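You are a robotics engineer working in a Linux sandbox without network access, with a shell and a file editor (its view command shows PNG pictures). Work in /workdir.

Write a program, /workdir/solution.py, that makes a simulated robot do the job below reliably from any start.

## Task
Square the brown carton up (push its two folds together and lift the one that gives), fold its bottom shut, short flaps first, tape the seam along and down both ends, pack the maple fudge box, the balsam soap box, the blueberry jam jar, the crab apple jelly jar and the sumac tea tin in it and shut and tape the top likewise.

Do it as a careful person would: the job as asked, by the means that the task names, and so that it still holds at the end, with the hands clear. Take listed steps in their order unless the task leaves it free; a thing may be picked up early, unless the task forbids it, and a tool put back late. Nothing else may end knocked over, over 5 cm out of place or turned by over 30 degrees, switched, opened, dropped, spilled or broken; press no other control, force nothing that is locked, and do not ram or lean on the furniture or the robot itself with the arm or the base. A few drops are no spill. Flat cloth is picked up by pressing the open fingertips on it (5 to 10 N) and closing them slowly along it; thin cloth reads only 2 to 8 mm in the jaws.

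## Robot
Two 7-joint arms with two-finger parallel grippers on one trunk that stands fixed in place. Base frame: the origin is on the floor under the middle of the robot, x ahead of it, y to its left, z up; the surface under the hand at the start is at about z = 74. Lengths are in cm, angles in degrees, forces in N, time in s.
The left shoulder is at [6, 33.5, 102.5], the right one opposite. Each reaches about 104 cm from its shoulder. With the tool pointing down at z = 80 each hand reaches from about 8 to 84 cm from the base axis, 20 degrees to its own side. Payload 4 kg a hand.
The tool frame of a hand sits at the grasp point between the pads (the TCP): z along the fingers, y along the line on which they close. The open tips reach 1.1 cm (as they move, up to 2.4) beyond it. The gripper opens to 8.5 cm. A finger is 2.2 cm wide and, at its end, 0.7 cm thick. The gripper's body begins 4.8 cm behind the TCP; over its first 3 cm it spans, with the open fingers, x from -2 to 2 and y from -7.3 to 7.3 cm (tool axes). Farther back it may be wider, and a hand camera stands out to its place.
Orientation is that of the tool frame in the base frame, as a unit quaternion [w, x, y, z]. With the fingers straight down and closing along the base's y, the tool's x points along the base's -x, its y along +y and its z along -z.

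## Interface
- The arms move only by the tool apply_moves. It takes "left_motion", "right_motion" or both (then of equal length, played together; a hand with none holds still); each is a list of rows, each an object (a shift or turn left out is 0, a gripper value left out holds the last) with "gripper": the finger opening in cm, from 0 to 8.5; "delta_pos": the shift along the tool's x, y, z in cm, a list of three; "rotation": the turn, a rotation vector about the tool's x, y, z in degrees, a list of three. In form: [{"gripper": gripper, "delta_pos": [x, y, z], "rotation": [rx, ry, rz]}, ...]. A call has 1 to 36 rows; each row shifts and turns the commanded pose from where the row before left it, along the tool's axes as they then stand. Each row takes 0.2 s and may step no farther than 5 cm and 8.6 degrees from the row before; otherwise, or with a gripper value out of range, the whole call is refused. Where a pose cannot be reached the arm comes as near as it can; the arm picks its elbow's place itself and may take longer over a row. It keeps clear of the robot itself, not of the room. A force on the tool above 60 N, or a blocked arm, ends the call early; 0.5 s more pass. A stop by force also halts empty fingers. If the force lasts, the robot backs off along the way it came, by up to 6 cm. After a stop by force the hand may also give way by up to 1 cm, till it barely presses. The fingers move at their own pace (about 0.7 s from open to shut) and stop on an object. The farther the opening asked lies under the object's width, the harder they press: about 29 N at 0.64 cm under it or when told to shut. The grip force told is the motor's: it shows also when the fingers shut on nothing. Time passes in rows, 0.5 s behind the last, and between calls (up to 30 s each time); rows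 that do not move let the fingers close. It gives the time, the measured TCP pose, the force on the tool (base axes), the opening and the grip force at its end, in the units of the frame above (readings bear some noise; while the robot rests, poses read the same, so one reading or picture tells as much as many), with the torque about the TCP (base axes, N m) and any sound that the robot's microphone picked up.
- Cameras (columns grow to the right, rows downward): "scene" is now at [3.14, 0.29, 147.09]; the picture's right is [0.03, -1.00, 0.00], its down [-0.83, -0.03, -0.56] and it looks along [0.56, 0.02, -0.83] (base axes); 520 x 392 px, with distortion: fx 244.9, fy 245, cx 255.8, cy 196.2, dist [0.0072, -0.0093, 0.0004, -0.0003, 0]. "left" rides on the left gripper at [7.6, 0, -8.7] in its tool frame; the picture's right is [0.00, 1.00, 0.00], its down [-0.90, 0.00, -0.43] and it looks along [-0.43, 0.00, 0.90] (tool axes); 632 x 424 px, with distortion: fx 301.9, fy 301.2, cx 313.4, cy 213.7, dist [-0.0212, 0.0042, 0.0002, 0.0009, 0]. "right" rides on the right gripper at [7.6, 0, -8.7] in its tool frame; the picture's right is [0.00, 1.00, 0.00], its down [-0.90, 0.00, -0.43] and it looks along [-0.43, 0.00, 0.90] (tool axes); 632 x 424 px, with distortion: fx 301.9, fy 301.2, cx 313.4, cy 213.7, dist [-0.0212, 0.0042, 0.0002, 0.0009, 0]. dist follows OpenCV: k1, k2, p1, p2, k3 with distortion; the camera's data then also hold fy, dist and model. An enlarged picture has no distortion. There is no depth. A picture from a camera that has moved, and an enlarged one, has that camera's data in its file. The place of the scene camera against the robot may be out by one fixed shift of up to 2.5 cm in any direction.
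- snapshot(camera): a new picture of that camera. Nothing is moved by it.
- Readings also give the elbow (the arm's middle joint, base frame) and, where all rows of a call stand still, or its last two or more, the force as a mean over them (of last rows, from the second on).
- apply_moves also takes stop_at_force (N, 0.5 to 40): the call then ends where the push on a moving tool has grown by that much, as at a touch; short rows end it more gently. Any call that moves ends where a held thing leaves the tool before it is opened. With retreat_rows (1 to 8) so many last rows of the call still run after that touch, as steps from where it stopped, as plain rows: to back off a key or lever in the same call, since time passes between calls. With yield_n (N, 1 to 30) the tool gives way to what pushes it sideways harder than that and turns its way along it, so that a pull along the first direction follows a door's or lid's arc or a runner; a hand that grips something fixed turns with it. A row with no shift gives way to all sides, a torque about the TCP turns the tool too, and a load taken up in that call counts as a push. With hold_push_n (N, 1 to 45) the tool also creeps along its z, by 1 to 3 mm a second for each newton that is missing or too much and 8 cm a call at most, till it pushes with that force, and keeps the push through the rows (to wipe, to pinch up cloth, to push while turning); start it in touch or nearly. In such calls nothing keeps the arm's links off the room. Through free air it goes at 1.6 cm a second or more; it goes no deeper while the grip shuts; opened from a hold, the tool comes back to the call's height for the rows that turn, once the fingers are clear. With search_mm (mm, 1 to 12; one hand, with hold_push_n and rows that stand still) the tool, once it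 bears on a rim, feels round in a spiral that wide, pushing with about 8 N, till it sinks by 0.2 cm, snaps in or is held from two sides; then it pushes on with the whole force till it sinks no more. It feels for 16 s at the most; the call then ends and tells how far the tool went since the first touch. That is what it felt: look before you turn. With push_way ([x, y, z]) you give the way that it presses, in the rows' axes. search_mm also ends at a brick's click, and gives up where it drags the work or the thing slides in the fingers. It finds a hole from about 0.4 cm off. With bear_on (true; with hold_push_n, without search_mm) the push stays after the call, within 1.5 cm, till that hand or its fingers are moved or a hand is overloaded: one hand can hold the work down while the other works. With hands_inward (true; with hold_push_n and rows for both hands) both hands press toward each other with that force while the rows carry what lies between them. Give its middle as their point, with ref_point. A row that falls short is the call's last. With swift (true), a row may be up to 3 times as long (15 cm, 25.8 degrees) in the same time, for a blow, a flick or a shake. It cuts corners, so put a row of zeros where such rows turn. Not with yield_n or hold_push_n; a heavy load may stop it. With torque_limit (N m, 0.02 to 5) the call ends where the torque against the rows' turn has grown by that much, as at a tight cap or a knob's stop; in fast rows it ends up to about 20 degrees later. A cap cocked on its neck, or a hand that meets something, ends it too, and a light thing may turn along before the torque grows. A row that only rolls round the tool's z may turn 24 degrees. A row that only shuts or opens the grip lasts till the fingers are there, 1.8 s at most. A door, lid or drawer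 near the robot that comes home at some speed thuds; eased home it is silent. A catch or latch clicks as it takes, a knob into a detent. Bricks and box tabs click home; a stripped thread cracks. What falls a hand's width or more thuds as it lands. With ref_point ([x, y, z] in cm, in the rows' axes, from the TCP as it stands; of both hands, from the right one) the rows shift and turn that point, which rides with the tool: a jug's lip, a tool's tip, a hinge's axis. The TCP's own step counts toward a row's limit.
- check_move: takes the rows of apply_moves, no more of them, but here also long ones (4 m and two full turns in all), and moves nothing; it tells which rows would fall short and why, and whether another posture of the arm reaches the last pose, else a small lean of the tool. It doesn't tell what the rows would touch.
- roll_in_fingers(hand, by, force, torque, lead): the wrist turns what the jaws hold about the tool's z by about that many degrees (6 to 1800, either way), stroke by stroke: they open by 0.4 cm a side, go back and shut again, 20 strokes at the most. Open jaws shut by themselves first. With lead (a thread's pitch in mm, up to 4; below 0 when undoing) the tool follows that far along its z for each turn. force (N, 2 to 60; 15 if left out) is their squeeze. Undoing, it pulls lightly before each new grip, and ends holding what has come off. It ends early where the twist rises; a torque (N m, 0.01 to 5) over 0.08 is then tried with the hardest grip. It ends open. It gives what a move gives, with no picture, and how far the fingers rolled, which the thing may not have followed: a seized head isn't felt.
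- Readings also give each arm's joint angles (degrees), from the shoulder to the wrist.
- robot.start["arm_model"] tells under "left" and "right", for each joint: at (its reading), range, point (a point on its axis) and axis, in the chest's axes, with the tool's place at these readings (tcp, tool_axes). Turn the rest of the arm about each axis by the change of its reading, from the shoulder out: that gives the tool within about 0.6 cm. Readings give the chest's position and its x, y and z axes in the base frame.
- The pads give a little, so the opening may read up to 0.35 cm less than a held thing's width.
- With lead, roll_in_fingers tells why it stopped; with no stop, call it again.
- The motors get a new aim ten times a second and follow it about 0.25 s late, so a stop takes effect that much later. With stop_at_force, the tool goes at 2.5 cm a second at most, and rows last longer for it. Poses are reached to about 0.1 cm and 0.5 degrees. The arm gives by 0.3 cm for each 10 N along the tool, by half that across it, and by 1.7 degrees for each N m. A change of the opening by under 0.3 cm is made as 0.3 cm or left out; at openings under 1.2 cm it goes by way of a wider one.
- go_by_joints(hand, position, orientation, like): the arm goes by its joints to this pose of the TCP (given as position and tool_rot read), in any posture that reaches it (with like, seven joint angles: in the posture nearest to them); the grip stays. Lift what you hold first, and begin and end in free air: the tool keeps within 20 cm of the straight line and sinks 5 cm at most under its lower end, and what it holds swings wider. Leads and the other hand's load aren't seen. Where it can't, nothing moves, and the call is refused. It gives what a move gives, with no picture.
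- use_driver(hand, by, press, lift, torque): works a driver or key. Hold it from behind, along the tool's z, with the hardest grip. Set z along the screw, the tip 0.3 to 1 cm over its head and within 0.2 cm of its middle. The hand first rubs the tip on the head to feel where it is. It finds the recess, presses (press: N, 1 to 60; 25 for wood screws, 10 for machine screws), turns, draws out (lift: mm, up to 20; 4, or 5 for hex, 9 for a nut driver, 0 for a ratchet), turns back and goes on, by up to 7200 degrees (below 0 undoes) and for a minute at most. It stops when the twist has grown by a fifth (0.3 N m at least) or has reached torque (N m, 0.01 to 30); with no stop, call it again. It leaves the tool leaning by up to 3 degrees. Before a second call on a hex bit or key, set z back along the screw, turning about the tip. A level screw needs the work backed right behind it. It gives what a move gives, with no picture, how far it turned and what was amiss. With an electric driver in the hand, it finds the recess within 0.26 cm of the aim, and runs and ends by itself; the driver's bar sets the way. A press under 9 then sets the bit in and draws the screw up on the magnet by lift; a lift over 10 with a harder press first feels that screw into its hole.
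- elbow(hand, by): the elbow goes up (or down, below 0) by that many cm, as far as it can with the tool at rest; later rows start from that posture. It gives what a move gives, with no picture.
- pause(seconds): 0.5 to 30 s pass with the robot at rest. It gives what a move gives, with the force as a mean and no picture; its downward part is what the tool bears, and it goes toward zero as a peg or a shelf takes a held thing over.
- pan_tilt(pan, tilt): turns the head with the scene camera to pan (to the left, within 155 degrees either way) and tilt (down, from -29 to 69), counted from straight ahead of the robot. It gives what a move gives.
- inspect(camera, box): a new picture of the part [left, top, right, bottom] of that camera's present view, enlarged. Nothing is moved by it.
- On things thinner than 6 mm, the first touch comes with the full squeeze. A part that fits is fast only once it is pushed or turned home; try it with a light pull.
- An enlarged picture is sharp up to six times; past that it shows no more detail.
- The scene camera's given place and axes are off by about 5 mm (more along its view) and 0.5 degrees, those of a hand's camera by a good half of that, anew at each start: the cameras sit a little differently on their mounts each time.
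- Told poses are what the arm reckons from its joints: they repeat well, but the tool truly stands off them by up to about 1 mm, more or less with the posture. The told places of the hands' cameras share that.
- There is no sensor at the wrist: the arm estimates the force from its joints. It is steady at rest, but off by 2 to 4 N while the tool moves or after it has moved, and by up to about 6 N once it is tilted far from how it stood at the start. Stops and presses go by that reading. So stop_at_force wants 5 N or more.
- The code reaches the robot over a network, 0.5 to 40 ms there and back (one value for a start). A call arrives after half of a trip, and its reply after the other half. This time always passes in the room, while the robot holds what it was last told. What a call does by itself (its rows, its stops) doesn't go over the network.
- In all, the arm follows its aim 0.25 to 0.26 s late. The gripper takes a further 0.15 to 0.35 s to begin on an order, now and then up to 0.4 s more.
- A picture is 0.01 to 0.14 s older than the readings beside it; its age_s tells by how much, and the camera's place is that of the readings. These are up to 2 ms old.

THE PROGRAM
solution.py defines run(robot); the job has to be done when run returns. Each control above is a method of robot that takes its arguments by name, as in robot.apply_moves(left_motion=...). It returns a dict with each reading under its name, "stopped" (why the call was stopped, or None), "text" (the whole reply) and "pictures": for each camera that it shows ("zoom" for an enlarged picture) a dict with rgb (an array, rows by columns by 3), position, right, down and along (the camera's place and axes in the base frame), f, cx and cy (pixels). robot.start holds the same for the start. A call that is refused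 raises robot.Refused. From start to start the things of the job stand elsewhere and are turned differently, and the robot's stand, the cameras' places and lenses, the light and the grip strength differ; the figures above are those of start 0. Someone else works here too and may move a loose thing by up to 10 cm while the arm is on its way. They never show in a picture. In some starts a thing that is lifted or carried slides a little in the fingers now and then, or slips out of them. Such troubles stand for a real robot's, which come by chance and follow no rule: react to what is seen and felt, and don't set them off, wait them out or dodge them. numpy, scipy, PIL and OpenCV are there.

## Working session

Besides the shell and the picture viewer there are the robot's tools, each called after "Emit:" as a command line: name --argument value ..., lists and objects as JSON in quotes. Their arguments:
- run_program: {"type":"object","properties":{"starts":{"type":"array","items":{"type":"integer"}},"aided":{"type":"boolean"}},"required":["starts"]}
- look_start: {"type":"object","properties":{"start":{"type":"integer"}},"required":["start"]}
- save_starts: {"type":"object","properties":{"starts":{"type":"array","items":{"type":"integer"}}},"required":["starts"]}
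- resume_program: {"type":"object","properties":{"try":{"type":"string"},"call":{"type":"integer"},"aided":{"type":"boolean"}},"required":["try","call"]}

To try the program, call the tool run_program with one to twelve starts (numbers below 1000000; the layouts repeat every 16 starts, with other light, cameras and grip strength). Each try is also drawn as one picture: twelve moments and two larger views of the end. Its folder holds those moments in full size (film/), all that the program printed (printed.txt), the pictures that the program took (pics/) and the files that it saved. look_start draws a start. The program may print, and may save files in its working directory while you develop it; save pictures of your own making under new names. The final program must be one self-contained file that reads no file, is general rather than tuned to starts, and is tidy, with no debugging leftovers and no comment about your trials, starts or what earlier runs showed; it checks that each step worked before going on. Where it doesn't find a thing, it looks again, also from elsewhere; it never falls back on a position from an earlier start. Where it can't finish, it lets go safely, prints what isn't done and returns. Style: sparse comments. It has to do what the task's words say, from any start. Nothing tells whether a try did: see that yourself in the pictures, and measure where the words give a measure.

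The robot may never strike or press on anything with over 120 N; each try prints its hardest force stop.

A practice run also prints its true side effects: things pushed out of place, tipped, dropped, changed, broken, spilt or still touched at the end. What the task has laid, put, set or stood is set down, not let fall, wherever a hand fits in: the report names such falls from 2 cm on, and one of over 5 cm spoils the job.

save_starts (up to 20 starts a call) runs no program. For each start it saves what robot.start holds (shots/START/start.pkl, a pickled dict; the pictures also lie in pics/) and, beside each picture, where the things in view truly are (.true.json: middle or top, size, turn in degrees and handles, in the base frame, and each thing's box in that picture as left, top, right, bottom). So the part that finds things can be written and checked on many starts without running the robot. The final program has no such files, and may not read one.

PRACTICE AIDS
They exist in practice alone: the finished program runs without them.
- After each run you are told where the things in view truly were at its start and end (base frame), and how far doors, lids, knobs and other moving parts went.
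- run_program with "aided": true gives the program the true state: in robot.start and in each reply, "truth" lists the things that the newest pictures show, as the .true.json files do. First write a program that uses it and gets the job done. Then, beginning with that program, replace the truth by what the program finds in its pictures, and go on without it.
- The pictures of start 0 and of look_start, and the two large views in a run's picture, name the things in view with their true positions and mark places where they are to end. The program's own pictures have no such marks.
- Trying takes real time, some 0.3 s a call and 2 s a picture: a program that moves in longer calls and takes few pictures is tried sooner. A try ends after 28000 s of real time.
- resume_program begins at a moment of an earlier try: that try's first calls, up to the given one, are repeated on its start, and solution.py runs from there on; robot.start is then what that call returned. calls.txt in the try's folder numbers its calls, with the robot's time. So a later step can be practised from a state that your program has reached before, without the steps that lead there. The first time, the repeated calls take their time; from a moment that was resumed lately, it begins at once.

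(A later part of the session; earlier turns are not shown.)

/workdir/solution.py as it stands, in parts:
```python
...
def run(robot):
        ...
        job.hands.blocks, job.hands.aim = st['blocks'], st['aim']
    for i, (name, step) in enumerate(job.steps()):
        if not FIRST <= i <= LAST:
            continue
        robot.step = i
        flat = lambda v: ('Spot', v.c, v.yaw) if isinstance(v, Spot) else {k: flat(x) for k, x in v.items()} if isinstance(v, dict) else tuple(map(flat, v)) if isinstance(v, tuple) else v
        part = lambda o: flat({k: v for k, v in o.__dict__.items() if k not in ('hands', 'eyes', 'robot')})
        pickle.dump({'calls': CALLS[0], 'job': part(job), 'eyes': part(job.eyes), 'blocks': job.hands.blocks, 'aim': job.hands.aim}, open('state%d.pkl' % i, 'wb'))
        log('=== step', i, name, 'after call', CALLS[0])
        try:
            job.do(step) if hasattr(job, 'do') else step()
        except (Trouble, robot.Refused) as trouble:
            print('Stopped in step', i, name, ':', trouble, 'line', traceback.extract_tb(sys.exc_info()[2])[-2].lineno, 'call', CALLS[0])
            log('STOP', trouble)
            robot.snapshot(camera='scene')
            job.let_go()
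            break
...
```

Emit:
run_program --starts '[64,65,57,60]' --aided true

```text
start 64: the program ran to its end; ended at 1036 s after 508 calls; force stops 0; side effects: none; picture: runs/049_start64/film.png
truly, at the start (base frame, cm): brown carton middle [59.2, -20.5, 74.2], turned -68.0 degrees; maple fudge box middle [45.0, 24.1, 75.7], turned 29.0 degrees; brown carton inside top [55.1, -22.1, 82.8], turned -68.0 degrees; balsam soap box middle [66.3, 4.1, 75.4], turned 119.0 degrees; blueberry jam jar middle [51.6, 7.7, 77.0], turned -66.0 degrees; crab apple jelly jar middle [38.9, 12.8, 77.0], turned 104.0 degrees; sumac tea tin middle [40.7, 0.3, 77.1], turned -105.0 degrees; brown carton left bottom flap middle [49.6, -20.6, 74.9], turned to 0.0 degrees (shut 90.0, open 0.0); brown carton front bottom flap middle [50.5, -24.0, 74.2], turned to 0.0 degrees (shut 90.0, open 0.0); brown carton left wall middle [57.9, -17.2, 74.9], turned to 2.0 degrees (shut 90.0, open 0.0); brown carton back bottom flap middle [56.9, -39.7, 75.2], turned to 0.0 degrees (shut 90.0, open 0.0); brown carton left top flap middle [66.3, -13.9, 74.9], turned to 0.0 degrees (shut 90.0, open 0.0); brown carton front top flap middle [67.9, -17.0, 74.2], turned to 0.0 degrees (shut 90.0, open 0.0); brown carton back wall middle [65.6, -36.2, 75.2], turned to 178.0 degrees (shut 90.0, open 0.0)
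truly, at the end (base frame, cm): brown carton middle [45.9, -3.0, 79.2], turned 14.0 degrees; maple fudge box middle [40.9, -12.3, 76.5], turned 11.0 degrees; brown carton inside top [47.9, -11.5, 74.8], turned 14.0 degrees; balsam soap box middle [55.4, -9.5, 76.1], turned 13.0 degrees; blueberry jam jar middle [48.9, -11.2, 77.3], turned -53.0 degrees; crab apple jelly jar middle [48.2, -16.4, 77.5], turned 86.0 degrees; sumac tea tin middle [46.0, -6.3, 77.4], turned 27.0 degrees; brown carton left top flap middle [40.6, -13.1, 83.9], turned to 89.9 degrees (shut 90.0, open 0.0); brown carton back top flap middle [49.6, -15.6, 84.3], turned to 90.1 degrees (shut 90.0, open 0.0); brown carton back wall middle [50.6, -19.8, 79.2], turned to 92.3 degrees (shut 90.0, open 0.0); brown carton left wall middle [36.4, -14.3, 79.2], turned to 87.7 degrees (shut 90.0, open 0.0); red tape gun middle [61.3, -58.7, 76.9], turned 22.0 degrees; brown carton left bottom flap middle [40.6, -13.1, 74.5], turned to 89.7 degrees (shut 90.0, open 0.0); brown carton back bottom flap middle [49.6, -15.6, 74.2], turned to 90.0 degrees (shut 90.0, open 0.0); brown carton front top flap middle [46.9, -7.2, 84.3], turned to 90.2 degrees (shut 90.0, open 0.0)
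truly, parts that move: brown carton left bottom flap turns from 90 (shut) to 0 (open) degrees: 0 at the start, 0 to 134.2 on the way, 89.7 at the end; brown carton front bottom flap turns from 90 (shut) to 0 (open) degrees: 0 at the start, -1.8 to 90.3 on the way, 90 at the end; brown carton left wall turns from 90 (shut) to 0 (open) degrees: 2 at the start, 2 to 91.7 on the way, 87.7 at the end; brown carton back bottom flap turns from 90 (shut) to 0 (open) degrees: 0 at the start, -0.3 to 90.3 on the way, 90 at the end; brown carton left top flap turns from 90 (shut) to 0 (open) degrees: 0 at the start, 0 to 130.8 on the way, 89.9 at the end; brown carton front top flap turns from 90 (shut) to 0 (open) degrees: 0 at the start, -0.6 to 90.3 on the way, 90.2 at the end; brown carton back wall turns from 90 (shut) to 0 (open) degrees: 178 at the start, 88.3 to 178 on the way, 92.3 at the end; brown carton back top flap turns from 90 (shut) to 0 (open) degrees: 0 at the start, -0.3 to 90.3 on the way, 90.1 at the end
Stopped in step 10 taping the top : the tape does not take line 1620 call 506

start 65: the program ran to its end; ended at 959 s after 431 calls; force stops 0; side effects: none; picture: runs/049_start65/film.png
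truly, at the start (base frame, cm): brown carton middle [37.0, -24.5, 74.2], turned -90.0 degrees; maple fudge box middle [46.1, -1.5, 75.7], turned 0.0 degrees; brown carton inside top [32.5, -24.5, 82.8], turned -90.0 degrees; balsam soap box middle [27.5, 14.9, 75.4], turned 148.0 degrees; blueberry jam jar middle [20.6, -5.4, 77.0], turned -84.0 degrees; crab apple jelly jar middle [31.6, -7.5, 77.0], turned 72.0 degrees; sumac tea tin middle [53.8, -10.6, 77.1], turned -91.0 degrees; red tape gun middle [38.9, -67.8, 76.9], turned 5.0 degrees; brown carton back top flap middle [46.4, -41.5, 75.2], turned to 0.0 degrees (shut 90.0, open 0.0); brown carton back wall middle [37.0, -41.5, 75.2], turned to 178.0 degrees (shut 90.0, open 0.0); brown carton left top flap middle [46.0, -21.0, 74.9], turned to 0.0 degrees (shut 90.0, open 0.0); brown carton left wall middle [37.0, -21.0, 74.9], turned to 2.0 degrees (shut 90.0, open 0.0); brown carton back bottom flap middle [27.6, -41.5, 75.2], turned to 0.0 degrees (shut 90.0, open 0.0); brown carton front top flap middle [46.4, -24.5, 74.2], turned to 0.0 degrees (shut 90.0, open 0.0); brown carton left bottom flap middle [28.0, -21.0, 74.9], turned to 0.0 degrees (shut 90.0, open 0.0); carton leaflet middle [77.9, -33.0, 87.3], turned -90.0 degrees
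truly, at the end (base frame, cm): brown carton middle [44.5, -3.3, 79.2], turned 16.0 degrees; maple fudge box middle [40.6, -13.5, 76.5], turned 16.0 degrees; brown carton inside top [46.9, -11.7, 74.8], turned 16.0 degrees; balsam soap box middle [54.7, -9.6, 76.1], turned 16.0 degrees; blueberry jam jar middle [48.2, -11.3, 77.3], turned -71.0 degrees; crab apple jelly jar middle [48.0, -16.7, 77.3], turned -63.0 degrees; sumac tea tin middle [44.8, -6.8, 77.4], turned 107.0 degrees; red tape gun middle [38.5, -67.9, 76.9], turned 5.0 degrees; brown carton left top flap middle [39.6, -13.6, 83.9], turned to 90.0 degrees (shut 90.0, open 0.0); brown carton back top flap middle [48.8, -15.7, 84.3], turned to 90.2 degrees (shut 90.0, open 0.0); brown carton back wall middle [49.9, -19.8, 79.2], turned to 92.3 degrees (shut 90.0, open 0.0); brown carton left wall middle [35.5, -15.0, 79.2], turned to 87.7 degrees (shut 90.0, open 0.0); brown carton left bottom flap middle [39.6, -13.6, 74.5], turned to 89.7 degrees (shut 90.0, open 0.0); brown carton front top flap middle [45.7, -7.5, 84.3], turned to 90.3 degrees (shut 90.0, open 0.0); brown carton back bottom flap middle [48.8, -15.7, 74.2], turned to 90.0 degrees (shut 90.0, open 0.0)
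truly, parts that move: brown carton back top flap turns from 90 (shut) to 0 (open) degrees: 0 at the start, -0.3 to 90.3 on the way, 90.2 at the end; brown carton back wall turns from 90 (shut) to 0 (open) degrees: 178 at the start, 89.1 to 178 on the way, 92.3 at the end; brown carton left top flap turns from 90 (shut) to 0 (open) degrees: 0 at the start, 0 to 130.5 on the way, 90 at the end; brown carton left wall turns from 90 (shut) to 0 (open) degrees: 2 at the start, 2 to 90.9 on the way, 87.7 at the end; brown carton back bottom flap turns from 90 (shut) to 0 (open) degrees: 0 at the start, 0 to 90.3 on the way, 90 at the end; brown carton front top flap turns from 90 (shut) to 0 (open) degrees: 0 at the start, -0.3 to 90.3 on the way, 90.3 at the end; brown carton left bottom flap turns from 90 (shut) to 0 (open) degrees: 0 at the start, 0 to 133.4 on the way, 89.7 at the end; brown carton front bottom flap turns from 90 (shut) to 0 (open) degrees: 0 at the start, -3.3 to 90.3 on the way, 90 at the end
done; calls 430 cpu 35

start 57: the program ran to its end; ended at 888 s after 411 calls; force stops 0; side effects: none; picture: runs/049_start57/film.png
truly, at the start (base frame, cm): brown carton middle [45.2, -6.0, 74.2], turned -97.0 degrees; maple fudge box middle [39.0, 21.6, 75.7], turned -175.0 degrees; brown carton inside top [40.7, -5.4, 82.8], turned -97.0 degrees; balsam soap box middle [46.8, 12.6, 75.4], turned -97.0 degrees; blueberry jam jar middle [25.6, 8.4, 77.0], turned 78.0 degrees; crab apple jelly jar middle [28.0, 23.1, 77.0], turned -141.0 degrees; sumac tea tin middle [58.6, 10.9, 77.1], turned -121.0 degrees; carton leaflet middle [71.6, -18.0, 87.3], turned -106.0 degrees; brown carton front top flap middle [54.5, -7.1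, 74.2], turned to 0.0 degrees (shut 90.0, open 0.0); brown carton left top flap middle [54.5, -3.5, 74.9], turned to 0.0 degrees (shut 90.0, open 0.0); brown carton left wall middle [45.6, -2.5, 74.9], turned to 2.0 degrees (shut 90.0, open 0.0); brown carton back top flap middle [52.5, -23.9, 75.2], turned to 0.0 degrees (shut 90.0, open 0.0); brown carton back wall middle [43.2, -22.8, 75.2], turned to 178.0 degrees (shut 90.0, open 0.0); brown carton left bottom flap middle [36.6, -1.4, 74.9], turned to 0.0 degrees (shut 90.0, open 0.0); brown carton front bottom flap middle [35.8, -4.9, 74.2], turned to 0.0 degrees (shut 90.0, open 0.0); brown carton back bottom flap middle [33.9, -21.7, 75.2], turned to 0.0 degrees (shut 90.0, open 0.0)
truly, at the end (base frame, cm): brown carton middle [35.8, -1.2, 79.2], turned 24.0 degrees; maple fudge box middle [33.3, -11.9, 76.5], turned -156.0 degrees; brown carton inside top [39.4, -9.1, 74.8], turned 24.0 degrees; balsam soap box middle [46.6, -6.0, 76.1], turned -155.0 degrees; blueberry jam jar middle [40.5, -8.7, 77.3], turned 42.0 degrees; crab apple jelly jar middle [40.9, -14.2, 77.3], turned 65.0 degrees; sumac tea tin middle [36.6, -4.7, 77.4], turned -66.0 degrees; red tape gun middle [37.8, -42.3, 76.9], turned 9.0 degrees; brown carton back top flap middle [41.8, -12.8, 84.3], turned to 90.2 degrees (shut 90.0, open 0.0); brown carton left top flap middle [32.4, -12.0, 83.9], turned to 90.0 degrees (shut 90.0, open 0.0); brown carton back wall middle [43.6, -16.7, 79.2], turned to 92.3 degrees (shut 90.0, open 0.0); brown carton left wall middle [28.6, -14.0, 79.2], turned to 87.7 degrees (shut 90.0, open 0.0); brown carton left bottom flap middle [32.4, -12.0, 74.5], turned to 89.7 degrees (shut 90.0, open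 0.0); brown carton back bottom flap middle [41.8, -12.8, 74.2], turned to 90.0 degrees (shut 90.0, open 0.0); brown carton front top flap middle [37.6, -5.1, 84.3], turned to 90.3 degrees (shut 90.0, open 0.0)
truly, parts that move: brown carton front top flap turns from 90 (shut) to 0 (open) degrees: 0 at the start, -0.2 to 90.3 on the way, 90.3 at the end; brown carton left top flap turns from 90 (shut) to 0 (open) degrees: 0 at the start, 0 to 130.7 on the way, 90 at the end; brown carton left wall turns from 90 (shut) to 0 (open) degrees: 2 at the start, 2 to 91.2 on the way, 87.7 at the end; brown carton back top flap turns from 90 (shut) to 0 (open) degrees: 0 at the start, -0.2 to 90.3 on the way, 90.2 at the end; brown carton back wall turns from 90 (shut) to 0 (open) degrees: 178 at the start, 88.8 to 178 on the way, 92.3 at the end; brown carton left bottom flap turns from 90 (shut) to 0 (open) degrees: 0 at the start, 0 to 134.9 on the way, 89.7 at the end; brown carton front bottom flap turns from 90 (shut) to 0 (open) degrees: 0 at the start, -2.4 to 90.3 on the way, 90 at the end; brown carton back bottom flap turns from 90 (shut) to 0 (open) degrees: 0 at the start, -0.2 to 90.3 on the way, 90 at the end
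done; calls 410 cpu 36

start 60: the program ran to its end; ended at 479 s after 234 calls; force stops 0; side effects: none; picture: runs/049_start60/film.png
truly, at the start (base frame, cm): brown carton middle [35.4, -4.3, 74.2], turned -92.0 degrees; maple fudge box middle [41.0, 22.5, 75.7], turned 74.0 degrees; brown carton inside top [30.9, -4.1, 82.8], turned -92.0 degrees; balsam soap box middle [54.6, 30.5, 75.4], turned 51.0 degrees; blueberry jam jar middle [39.1, 32.7, 77.0], turned -48.0 degrees; crab apple jelly jar middle [49.3, 11.5, 77.0], turned 147.0 degrees; sumac tea tin middle [31.1, 20.7, 77.1], turned 37.0 degrees; brown carton back top flap middle [44.2, -21.6, 75.2], turned to 0.0 degrees (shut 90.0, open 0.0); brown carton front top flap middle [44.8, -4.6, 74.2], turned to 0.0 degrees (shut 90.0, open 0.0); brown carton left top flap middle [44.5, -1.1, 74.9], turned to 0.0 degrees (shut 90.0, open 0.0); brown carton back wall middle [34.8, -21.3, 75.2], turned to 178.0 degrees (shut 90.0, open 0.0); brown carton left wall middle [35.5, -0.8, 74.9], turned to 2.0 degrees (shut 90.0, open 0.0); carton leaflet middle [72.2, -3.9, 87.3], turned -96.0 degrees; brown carton back bottom flap middle [25.4, -20.9, 75.2], turned to 0.0 degrees (shut 90.0, open 0.0); brown carton left bottom flap middle [26.5, -0.5, 74.9], turned to 0.0 degrees (shut 90.0, open 0.0); brown carton front bottom flap middle [26.0, -4.0, 74.2], turned to 0.0 degrees (shut 90.0, open 0.0)
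truly, at the end (base frame, cm): brown carton middle [44.7, -3.1, 79.2], turned 4.0 degrees; maple fudge box middle [41.0, 22.5, 75.7], turned 74.0 degrees; brown carton inside top [45.3, -11.7, 74.8], turned 4.0 degrees; balsam soap box middle [54.6, 30.5, 75.4], turned 51.0 degrees; blueberry jam jar middle [39.1, 32.7, 77.0], turned -48.0 degrees; crab apple jelly jar middle [50.7, 18.0, 77.0], turned 147.0 degrees; sumac tea tin middle [31.1, 20.7, 77.1], turned 37.0 degrees; red tape gun middle [47.9, -44.7, 76.9], turned 4.0 degrees; brown carton back top flap middle [46.5, -20.3, 88.6], turned to 1.0 degrees (shut 90.0, open 0.0); brown carton left top flap middle [33.4, -12.6, 88.2], turned to -0.1 degrees (shut 90.0, open 0.0); brown carton back wall middle [46.5, -20.3, 79.2], turned to 92.3 degrees (shut 90.0, open 0.0); brown carton left wall middle [33.4, -12.6, 79.2], turned to 87.7 degrees (shut 90.0, open 0.0); brown carton back bottom flap middle [46.2, -16.0, 74.2], turned to 90.1 degrees (shut 90.0, open 0.0); brown carton left bottom flap middle [37.7, -12.1, 74.6], turned to 89.9 degrees (shut 90.0, open 0.0); brown carton right top flap middle [57.7, -10.8, 88.2], turned to 0.1 degrees (shut 90.0, open 0.0)
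truly, parts that move: brown carton back top flap turns from 90 (shut) to 0 (open) degrees: 0 at the start, -0.3 to 1.1 on the way, 1 at the end; brown carton front top flap turns from 90 (shut) to 0 (open) degrees: 0 at the start, -1.4 to 1.1 on the way, 0.3 at the end; brown carton left top flap turns from 90 (shut) to 0 (open) degrees: 0 at the start, -0.1 to 0 on the way, -0.1 at the end; brown carton back wall turns from 90 (shut) to 0 (open) degrees: 178 at the start, 88.8 to 178 on the way, 92.3 at the end; brown carton left wall turns from 90 (shut) to 0 (open) degrees: 2 at the start, 2 to 91.2 on the way, 87.7 at the end; brown carton back bottom flap turns from 90 (shut) to 0 (open) degrees: 0 at the start, -0.1 to 90.3 on the way, 90.1 at the end; brown carton left bottom flap turns from 90 (shut) to 0 (open) degrees: 0 at the start, 0 to 134.7 on the way, 89.9 at the end; brown carton front bottom flap turns from 90 (shut) to 0 (open) degrees: 0 at the start, -2.9 to 90.3 on the way, 90.2 at the end
Stopped in step 7 turning the carton over : a move was cut short: stopped in row 20 (left hand): the held thing left the tool; the commanded pose is now the measured one line 1322 call 225
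```

```bash
cd /workdir; ./lg 049_start60 218 227 170; echo; for s in 64 65 57; do echo "== $s"; cat runs/049_start$s/printed.txt | head -5; awk '/=== step (6|10)/{p=1} /=== step 7/{p=0} p' runs/049_start$s/log.txt | grep -E "lay_tape|gun_in_hand|step" | sed -E 's/^([0-9]+) t[0-9]+ lay_tape:1([0-9]+) appl.*g[0-9.]+\/[0-9]+ */\1:\2/; s/EYE [0-9]+ gun_in_hand/H/; s/score.*//; s/ +/ /g' | tr -d "'" | tr '\n' ' ' | sed 's/=== step/\n/g; s/, /,/g; s/ \+/ /g'; echo; done; grep -n "runs(\|self.carry_gun(" solution.py | sed -n '6,20p' | cut -c1-100
```

```text
218 t431 tumble:1314 go_b r[74.3,-37.1,115.3] F[-1,0,0] g6.1/0   q[-30,23,-16,94,101,-28,93] 
219 t434 tumble:1314 go_b r[50.5,-26.0,97.6] F[-1,1,1] g6.1/0   q[-16,33,-6,86,151,-79,125] 
220 t439 tumble:1315 l[43.5,1.3,87.5] F[0,-1,-2] g6.0/0 r[50.1,-24.5,87.5] F[0,0,1] g6.1/0   
EYE 222 carton [46.8,-11.7] 14 err [0.11,0.08,-0.0] -2.6 score 0.39
223 t442 tumble:1318 l[44.4,-1.2,87.6] F[-1,9,0] g6.0/1 r[49.5,-22.2,87.6] F[0,-12,1] g6.1/3   
224 t450 tumble:1322 l[44.3,-1.2,88.1] F[-1,10,-8] g6.0/4 r[46.1,-22.5,88.4] F[0,-12,2] g6.0/3   
225 t455 tumble:1322 l[45.5,-0.7,85.9] F[2,1,-5] g5.9/0 r[47.5,-22.7,86.1] F[-3,-7,1] g6.0/1 stopped in row 20 (left hand): LEFT; 
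227 t457 back_off:335 l[45.2,1.0,98.0] F[3,-1,-6] g5.9/0   

== 64
Stopped in step 10 taping the top : the tape does not take line 1620 call 506

 6 taping the bottom after call 177 H [-0.06 -0. 0.3 -0.61] H [ 0.45 -0. -0.4 4.73] 188:571 H [ 0.43 -0. -0.38 4.8 ] 190:573 199:575 200:576 H [ 0.56 -0. -0.52 6. ] 202:571 H [ 0.57 0. -0.56 6.19] 204:573 213:575 214:576 H [ 1.28 -0. -1.96 15.84] 216:571 H [ 1.26 -0. -2. 16.32] 218:573 227:575rip 228:579rip,rip H [ 1.43 0. -2.21 17.6 ] 230:582rip,rip 231:585stopped in row 4 (left hand): the held thing left the tool; the commanded pose is now the measured one 232:585 233:586 234:587 H [ 1.45 0. -2.23 17.85] 236:590rip,rip,rip,rip 237:591 H [ 1.56 -0. -2.04 15.78] 239:593 248:595rip 249:597 250:598snap H [ 1.66 -0. -2. 14.85] H [ 1.67 -0. -2.03 15.52] 
 10 taping the top after call 400 H [-0.16 -0. 0.39 -0.23] H [ 0.5 -0. -0.72 2.21] 411:571 H [ 0.51 -0. -0.71 2.39] 413:573 419:575rip,snap,rip 420:579rip H [ 0.66 0. -0.75 2.86] 422:582rip,rip 423:585stopped in row 4 (left hand): the held thing left the tool; the commanded pose is now the measured one 424:585 425:586 426:587 H [ 0.64 0. -0.76 2.95] 428:590rip,rip,rip,rip 429:591 H [ 0.68 -0. -0.78 2.59] 431:593 439:595 440:597 441:598snap H [ 0.75 -0. -0.79 2.82] 443:571 H [ 0.72 -0. -0.76 2.85] 445:573 450:575rip,snap,rip 451:579rip,rip H [ 0.9 0. -0.91 3.8 ] 453:582rip,rip H [ 0.88 0. -0.98 3.81] 455:590rip,rip,rip,rip 456:591 H [ 0.96 -0. -0.93 3.73] 458:593 465:595 466:597 467:598snap H [ 1.05 -0. -1.09 5.07] 469:571 H [ 1.06 -0. -1.08 5.06] 471:573 476:575rip,snap,rip 477:579rip,rip H [ 1.28 0. -1.27 6.02] 479:582rip,rip H [ 1.21 0. -1.21 5.54] 481:590rip,rip,rip,rip 482:591 H [ 1.3 -0. -1.28 5.99] 484:593 493:595 494:597 495:598snap H [ 1.48 -0. -1.31 5.53] H [ 1.48 -0. -1.4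 6.05] 
== 65
done; calls 430 cpu 35

 6 taping the bottom after call 178 H [-0.1 -0. 0.4 0.22] H [-0.1 -0. 0.38 -0.09] 189:571 H [-0.12 -0. 0.41 -0.13] 191:573 200:575rip,rip 201:579rip H [-0.09 0. 0.4 0.14] 203:582rip,rip 204:585stopped in row 4 (left hand): the held thing left the tool; the commanded pose is now the measured one 205:585 206:586 207:587 H [-0.09 0. 0.39 0.16] 209:590rip,rip,rip,rip 210:591 H [-0.07 0. 0.38 -0.02] 212:593 220:595rip 221:597snap 222:598 H [ 0. -0. 0.45 -0.19] H [-0.04 -0. 0.46 -0.56] 
 10 taping the top after call 375 H [-0.18 0. 0.35 0.7 ] H [-0.22 0. 0.42 -0.25] 386:571 H [-0.19 0. 0.4 -0.12] 388:573 396:575snap,rip,rip 397:579rip H [-0.14 0. 0.3 0.85] 399:582rip,rip 400:585stopped in row 4 (left hand): the held thing left the tool; the commanded pose is now the measured one 401:585 402:586 403:587 H [-0.16 0. 0.32 0.44] 405:590rip,rip,rip 406:591 H [-0.12 0. 0.33 0.32] 408:593 417:595rip,rip,snap,rip 418:597snap 419:598 H [-0.05 -0. 0.43 0.03] H [-0.06 -0. 0.38 -0.21] 
== 57
done; calls 410 cpu 36

 6 taping the bottom after call 140 H [-0.34 -0. 0.4 -0.43] H [-0.39 -0. 0.4 -0.4 ] 151:571 H [-0.34 -0. 0.38 -0.12] 153:573 162:575rip 163:579rip,rip H [-0.27 -0. 0.38 0.16] 165:582rip,rip 166:585stopped in row 4 (left hand): the held thing left the tool; the commanded pose is now the measured one 167:585 168:586 169:587 H [-0.25 -0. 0.37 -0.13] 171:590rip,rip,rip,rip 172:591 H [-0.24 -0. 0.38 -0.01] 174:593 183:595rip,rip 184:597snap 185:598 H [-0.17 -0. 0.44 -0.31] H [-0.18 -0. 0.4 -0.48] 
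 10 taping the top after call 355 H [-0.3 -0. 0.45 0.21] H [-0.35 -0. 0.55 -0.53] 366:571 H [-0.35 -0. 0.5 -0.18] 368:573 375:575rip,snap,rip,rip 376:579rip H [-0.22 -0. 0.36 0.75] 378:582rip,rip 379:585stopped in row 4 (left hand): the held thing left the tool; the commanded pose is now the measured one 380:585 381:586 382:587 H [-0.25 -0. 0.38 0.39] 384:590rip,rip,rip,rip 385:591 H [-0.19 -0. 0.4 0.37] 387:593 396:595rip,snap,rip 397:597snap 398:598 H [-0.16 -0. 0.49 -0.28] H [-0.15 -0. 0.46 -0.28] 
1557:        def runs(poses, step):
1559:            self.carry_gun(poses, step)
1571:        self.carry_gun([on_far(-1.4, -2)], 3, 8)
1573:        self.carry_gun([on_far(-1.3)], 2)
1575:        if not runs([on_far(wall + 1 + firmer), self.on_far(box, wall + 1 + firmer, 0, -72, 0)]
1576:            self.carry_gun([on_far(-1.4, -2), self.beside], 3, 8)
1579:        self.carry_gun([self.roller_at(corner - n * np.interp(a, [0, 90], [1.1, 0.55]), n, way,
1582:        along = runs([on_top(3, -35)], 0.8)
1590:        along &= runs([on_top(-5, -45), on_top(end, -52), on_top(end - 1, -52, 0.4)], 0.8)
1591:        self.carry_gun([on_near(-wall - 1.6, -0.6)])
1593:        self.carry_gun([on_near(-wall - 1.5)])
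1595:        down = runs([on_near(wall + 0.4 + firmer), on_near(wall + 0.4 + firmer, TAIL)], 0.5)
1597:        self.carry_gun([on_near(wall - 2, TAIL, 50), on_near(wall - 3, -5, 50)], 1.5)
1598:        self.carry_gun([self.beside], 3, 8)
1630:                self.carry_gun([self.beside], 2)
```

```bash
cd /workdir && wc -l src/*.py && ls runs | tail -10
```

```text
## REAL PROGRAM in src/ (a_kin, b_hands, c_eyes, d_job; dev_*.py only for practice); build with ./b.sh; mock.py = offline reach check
work pose ridge (tape reach): x=clip(48,edge+15.5,foot-18); y=-10-1.5(x-46); yaw=19-2.2(x-46)
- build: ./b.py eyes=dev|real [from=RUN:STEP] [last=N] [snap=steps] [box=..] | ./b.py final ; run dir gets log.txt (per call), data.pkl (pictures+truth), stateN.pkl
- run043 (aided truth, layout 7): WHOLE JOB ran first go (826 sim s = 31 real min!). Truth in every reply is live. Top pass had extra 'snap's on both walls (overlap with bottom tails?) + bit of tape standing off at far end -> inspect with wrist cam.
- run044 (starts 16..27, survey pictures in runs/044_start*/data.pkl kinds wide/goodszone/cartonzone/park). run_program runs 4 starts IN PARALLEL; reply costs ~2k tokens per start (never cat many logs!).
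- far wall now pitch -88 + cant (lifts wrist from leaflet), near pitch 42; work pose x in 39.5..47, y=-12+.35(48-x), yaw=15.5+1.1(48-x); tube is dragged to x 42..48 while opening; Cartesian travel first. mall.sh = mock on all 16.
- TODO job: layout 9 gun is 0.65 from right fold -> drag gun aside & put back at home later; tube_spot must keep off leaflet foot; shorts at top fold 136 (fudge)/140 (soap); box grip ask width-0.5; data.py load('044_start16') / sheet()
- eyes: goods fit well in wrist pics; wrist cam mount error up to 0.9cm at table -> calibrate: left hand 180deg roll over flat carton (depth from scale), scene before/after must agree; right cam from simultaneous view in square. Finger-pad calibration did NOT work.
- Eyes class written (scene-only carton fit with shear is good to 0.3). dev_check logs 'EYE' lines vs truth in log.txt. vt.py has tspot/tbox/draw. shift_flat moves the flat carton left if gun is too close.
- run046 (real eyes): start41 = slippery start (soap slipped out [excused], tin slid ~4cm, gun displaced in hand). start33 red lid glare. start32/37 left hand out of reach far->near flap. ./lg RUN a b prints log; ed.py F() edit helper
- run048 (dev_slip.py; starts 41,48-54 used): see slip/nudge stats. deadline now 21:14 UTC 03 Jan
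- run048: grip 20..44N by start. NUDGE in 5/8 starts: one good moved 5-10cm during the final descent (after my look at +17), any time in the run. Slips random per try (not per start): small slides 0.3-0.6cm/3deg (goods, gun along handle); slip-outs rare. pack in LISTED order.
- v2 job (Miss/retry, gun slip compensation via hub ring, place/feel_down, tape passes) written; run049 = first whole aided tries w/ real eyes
  209 src/a_kin.py
  255 src/b_hands.py
  358 src/c_eyes.py
   18 src/collect.py
  770 src/d_job.py
   66 src/dev_check.py
   82 src/dev_eyes.py
   91 src/dev_run.py
   58 src/dev_slip.py
 1907 total
048_start49
048_start50
048_start51
048_start52
048_start53
048_start54
049_start57
049_start60
049_start64
049_start65
```

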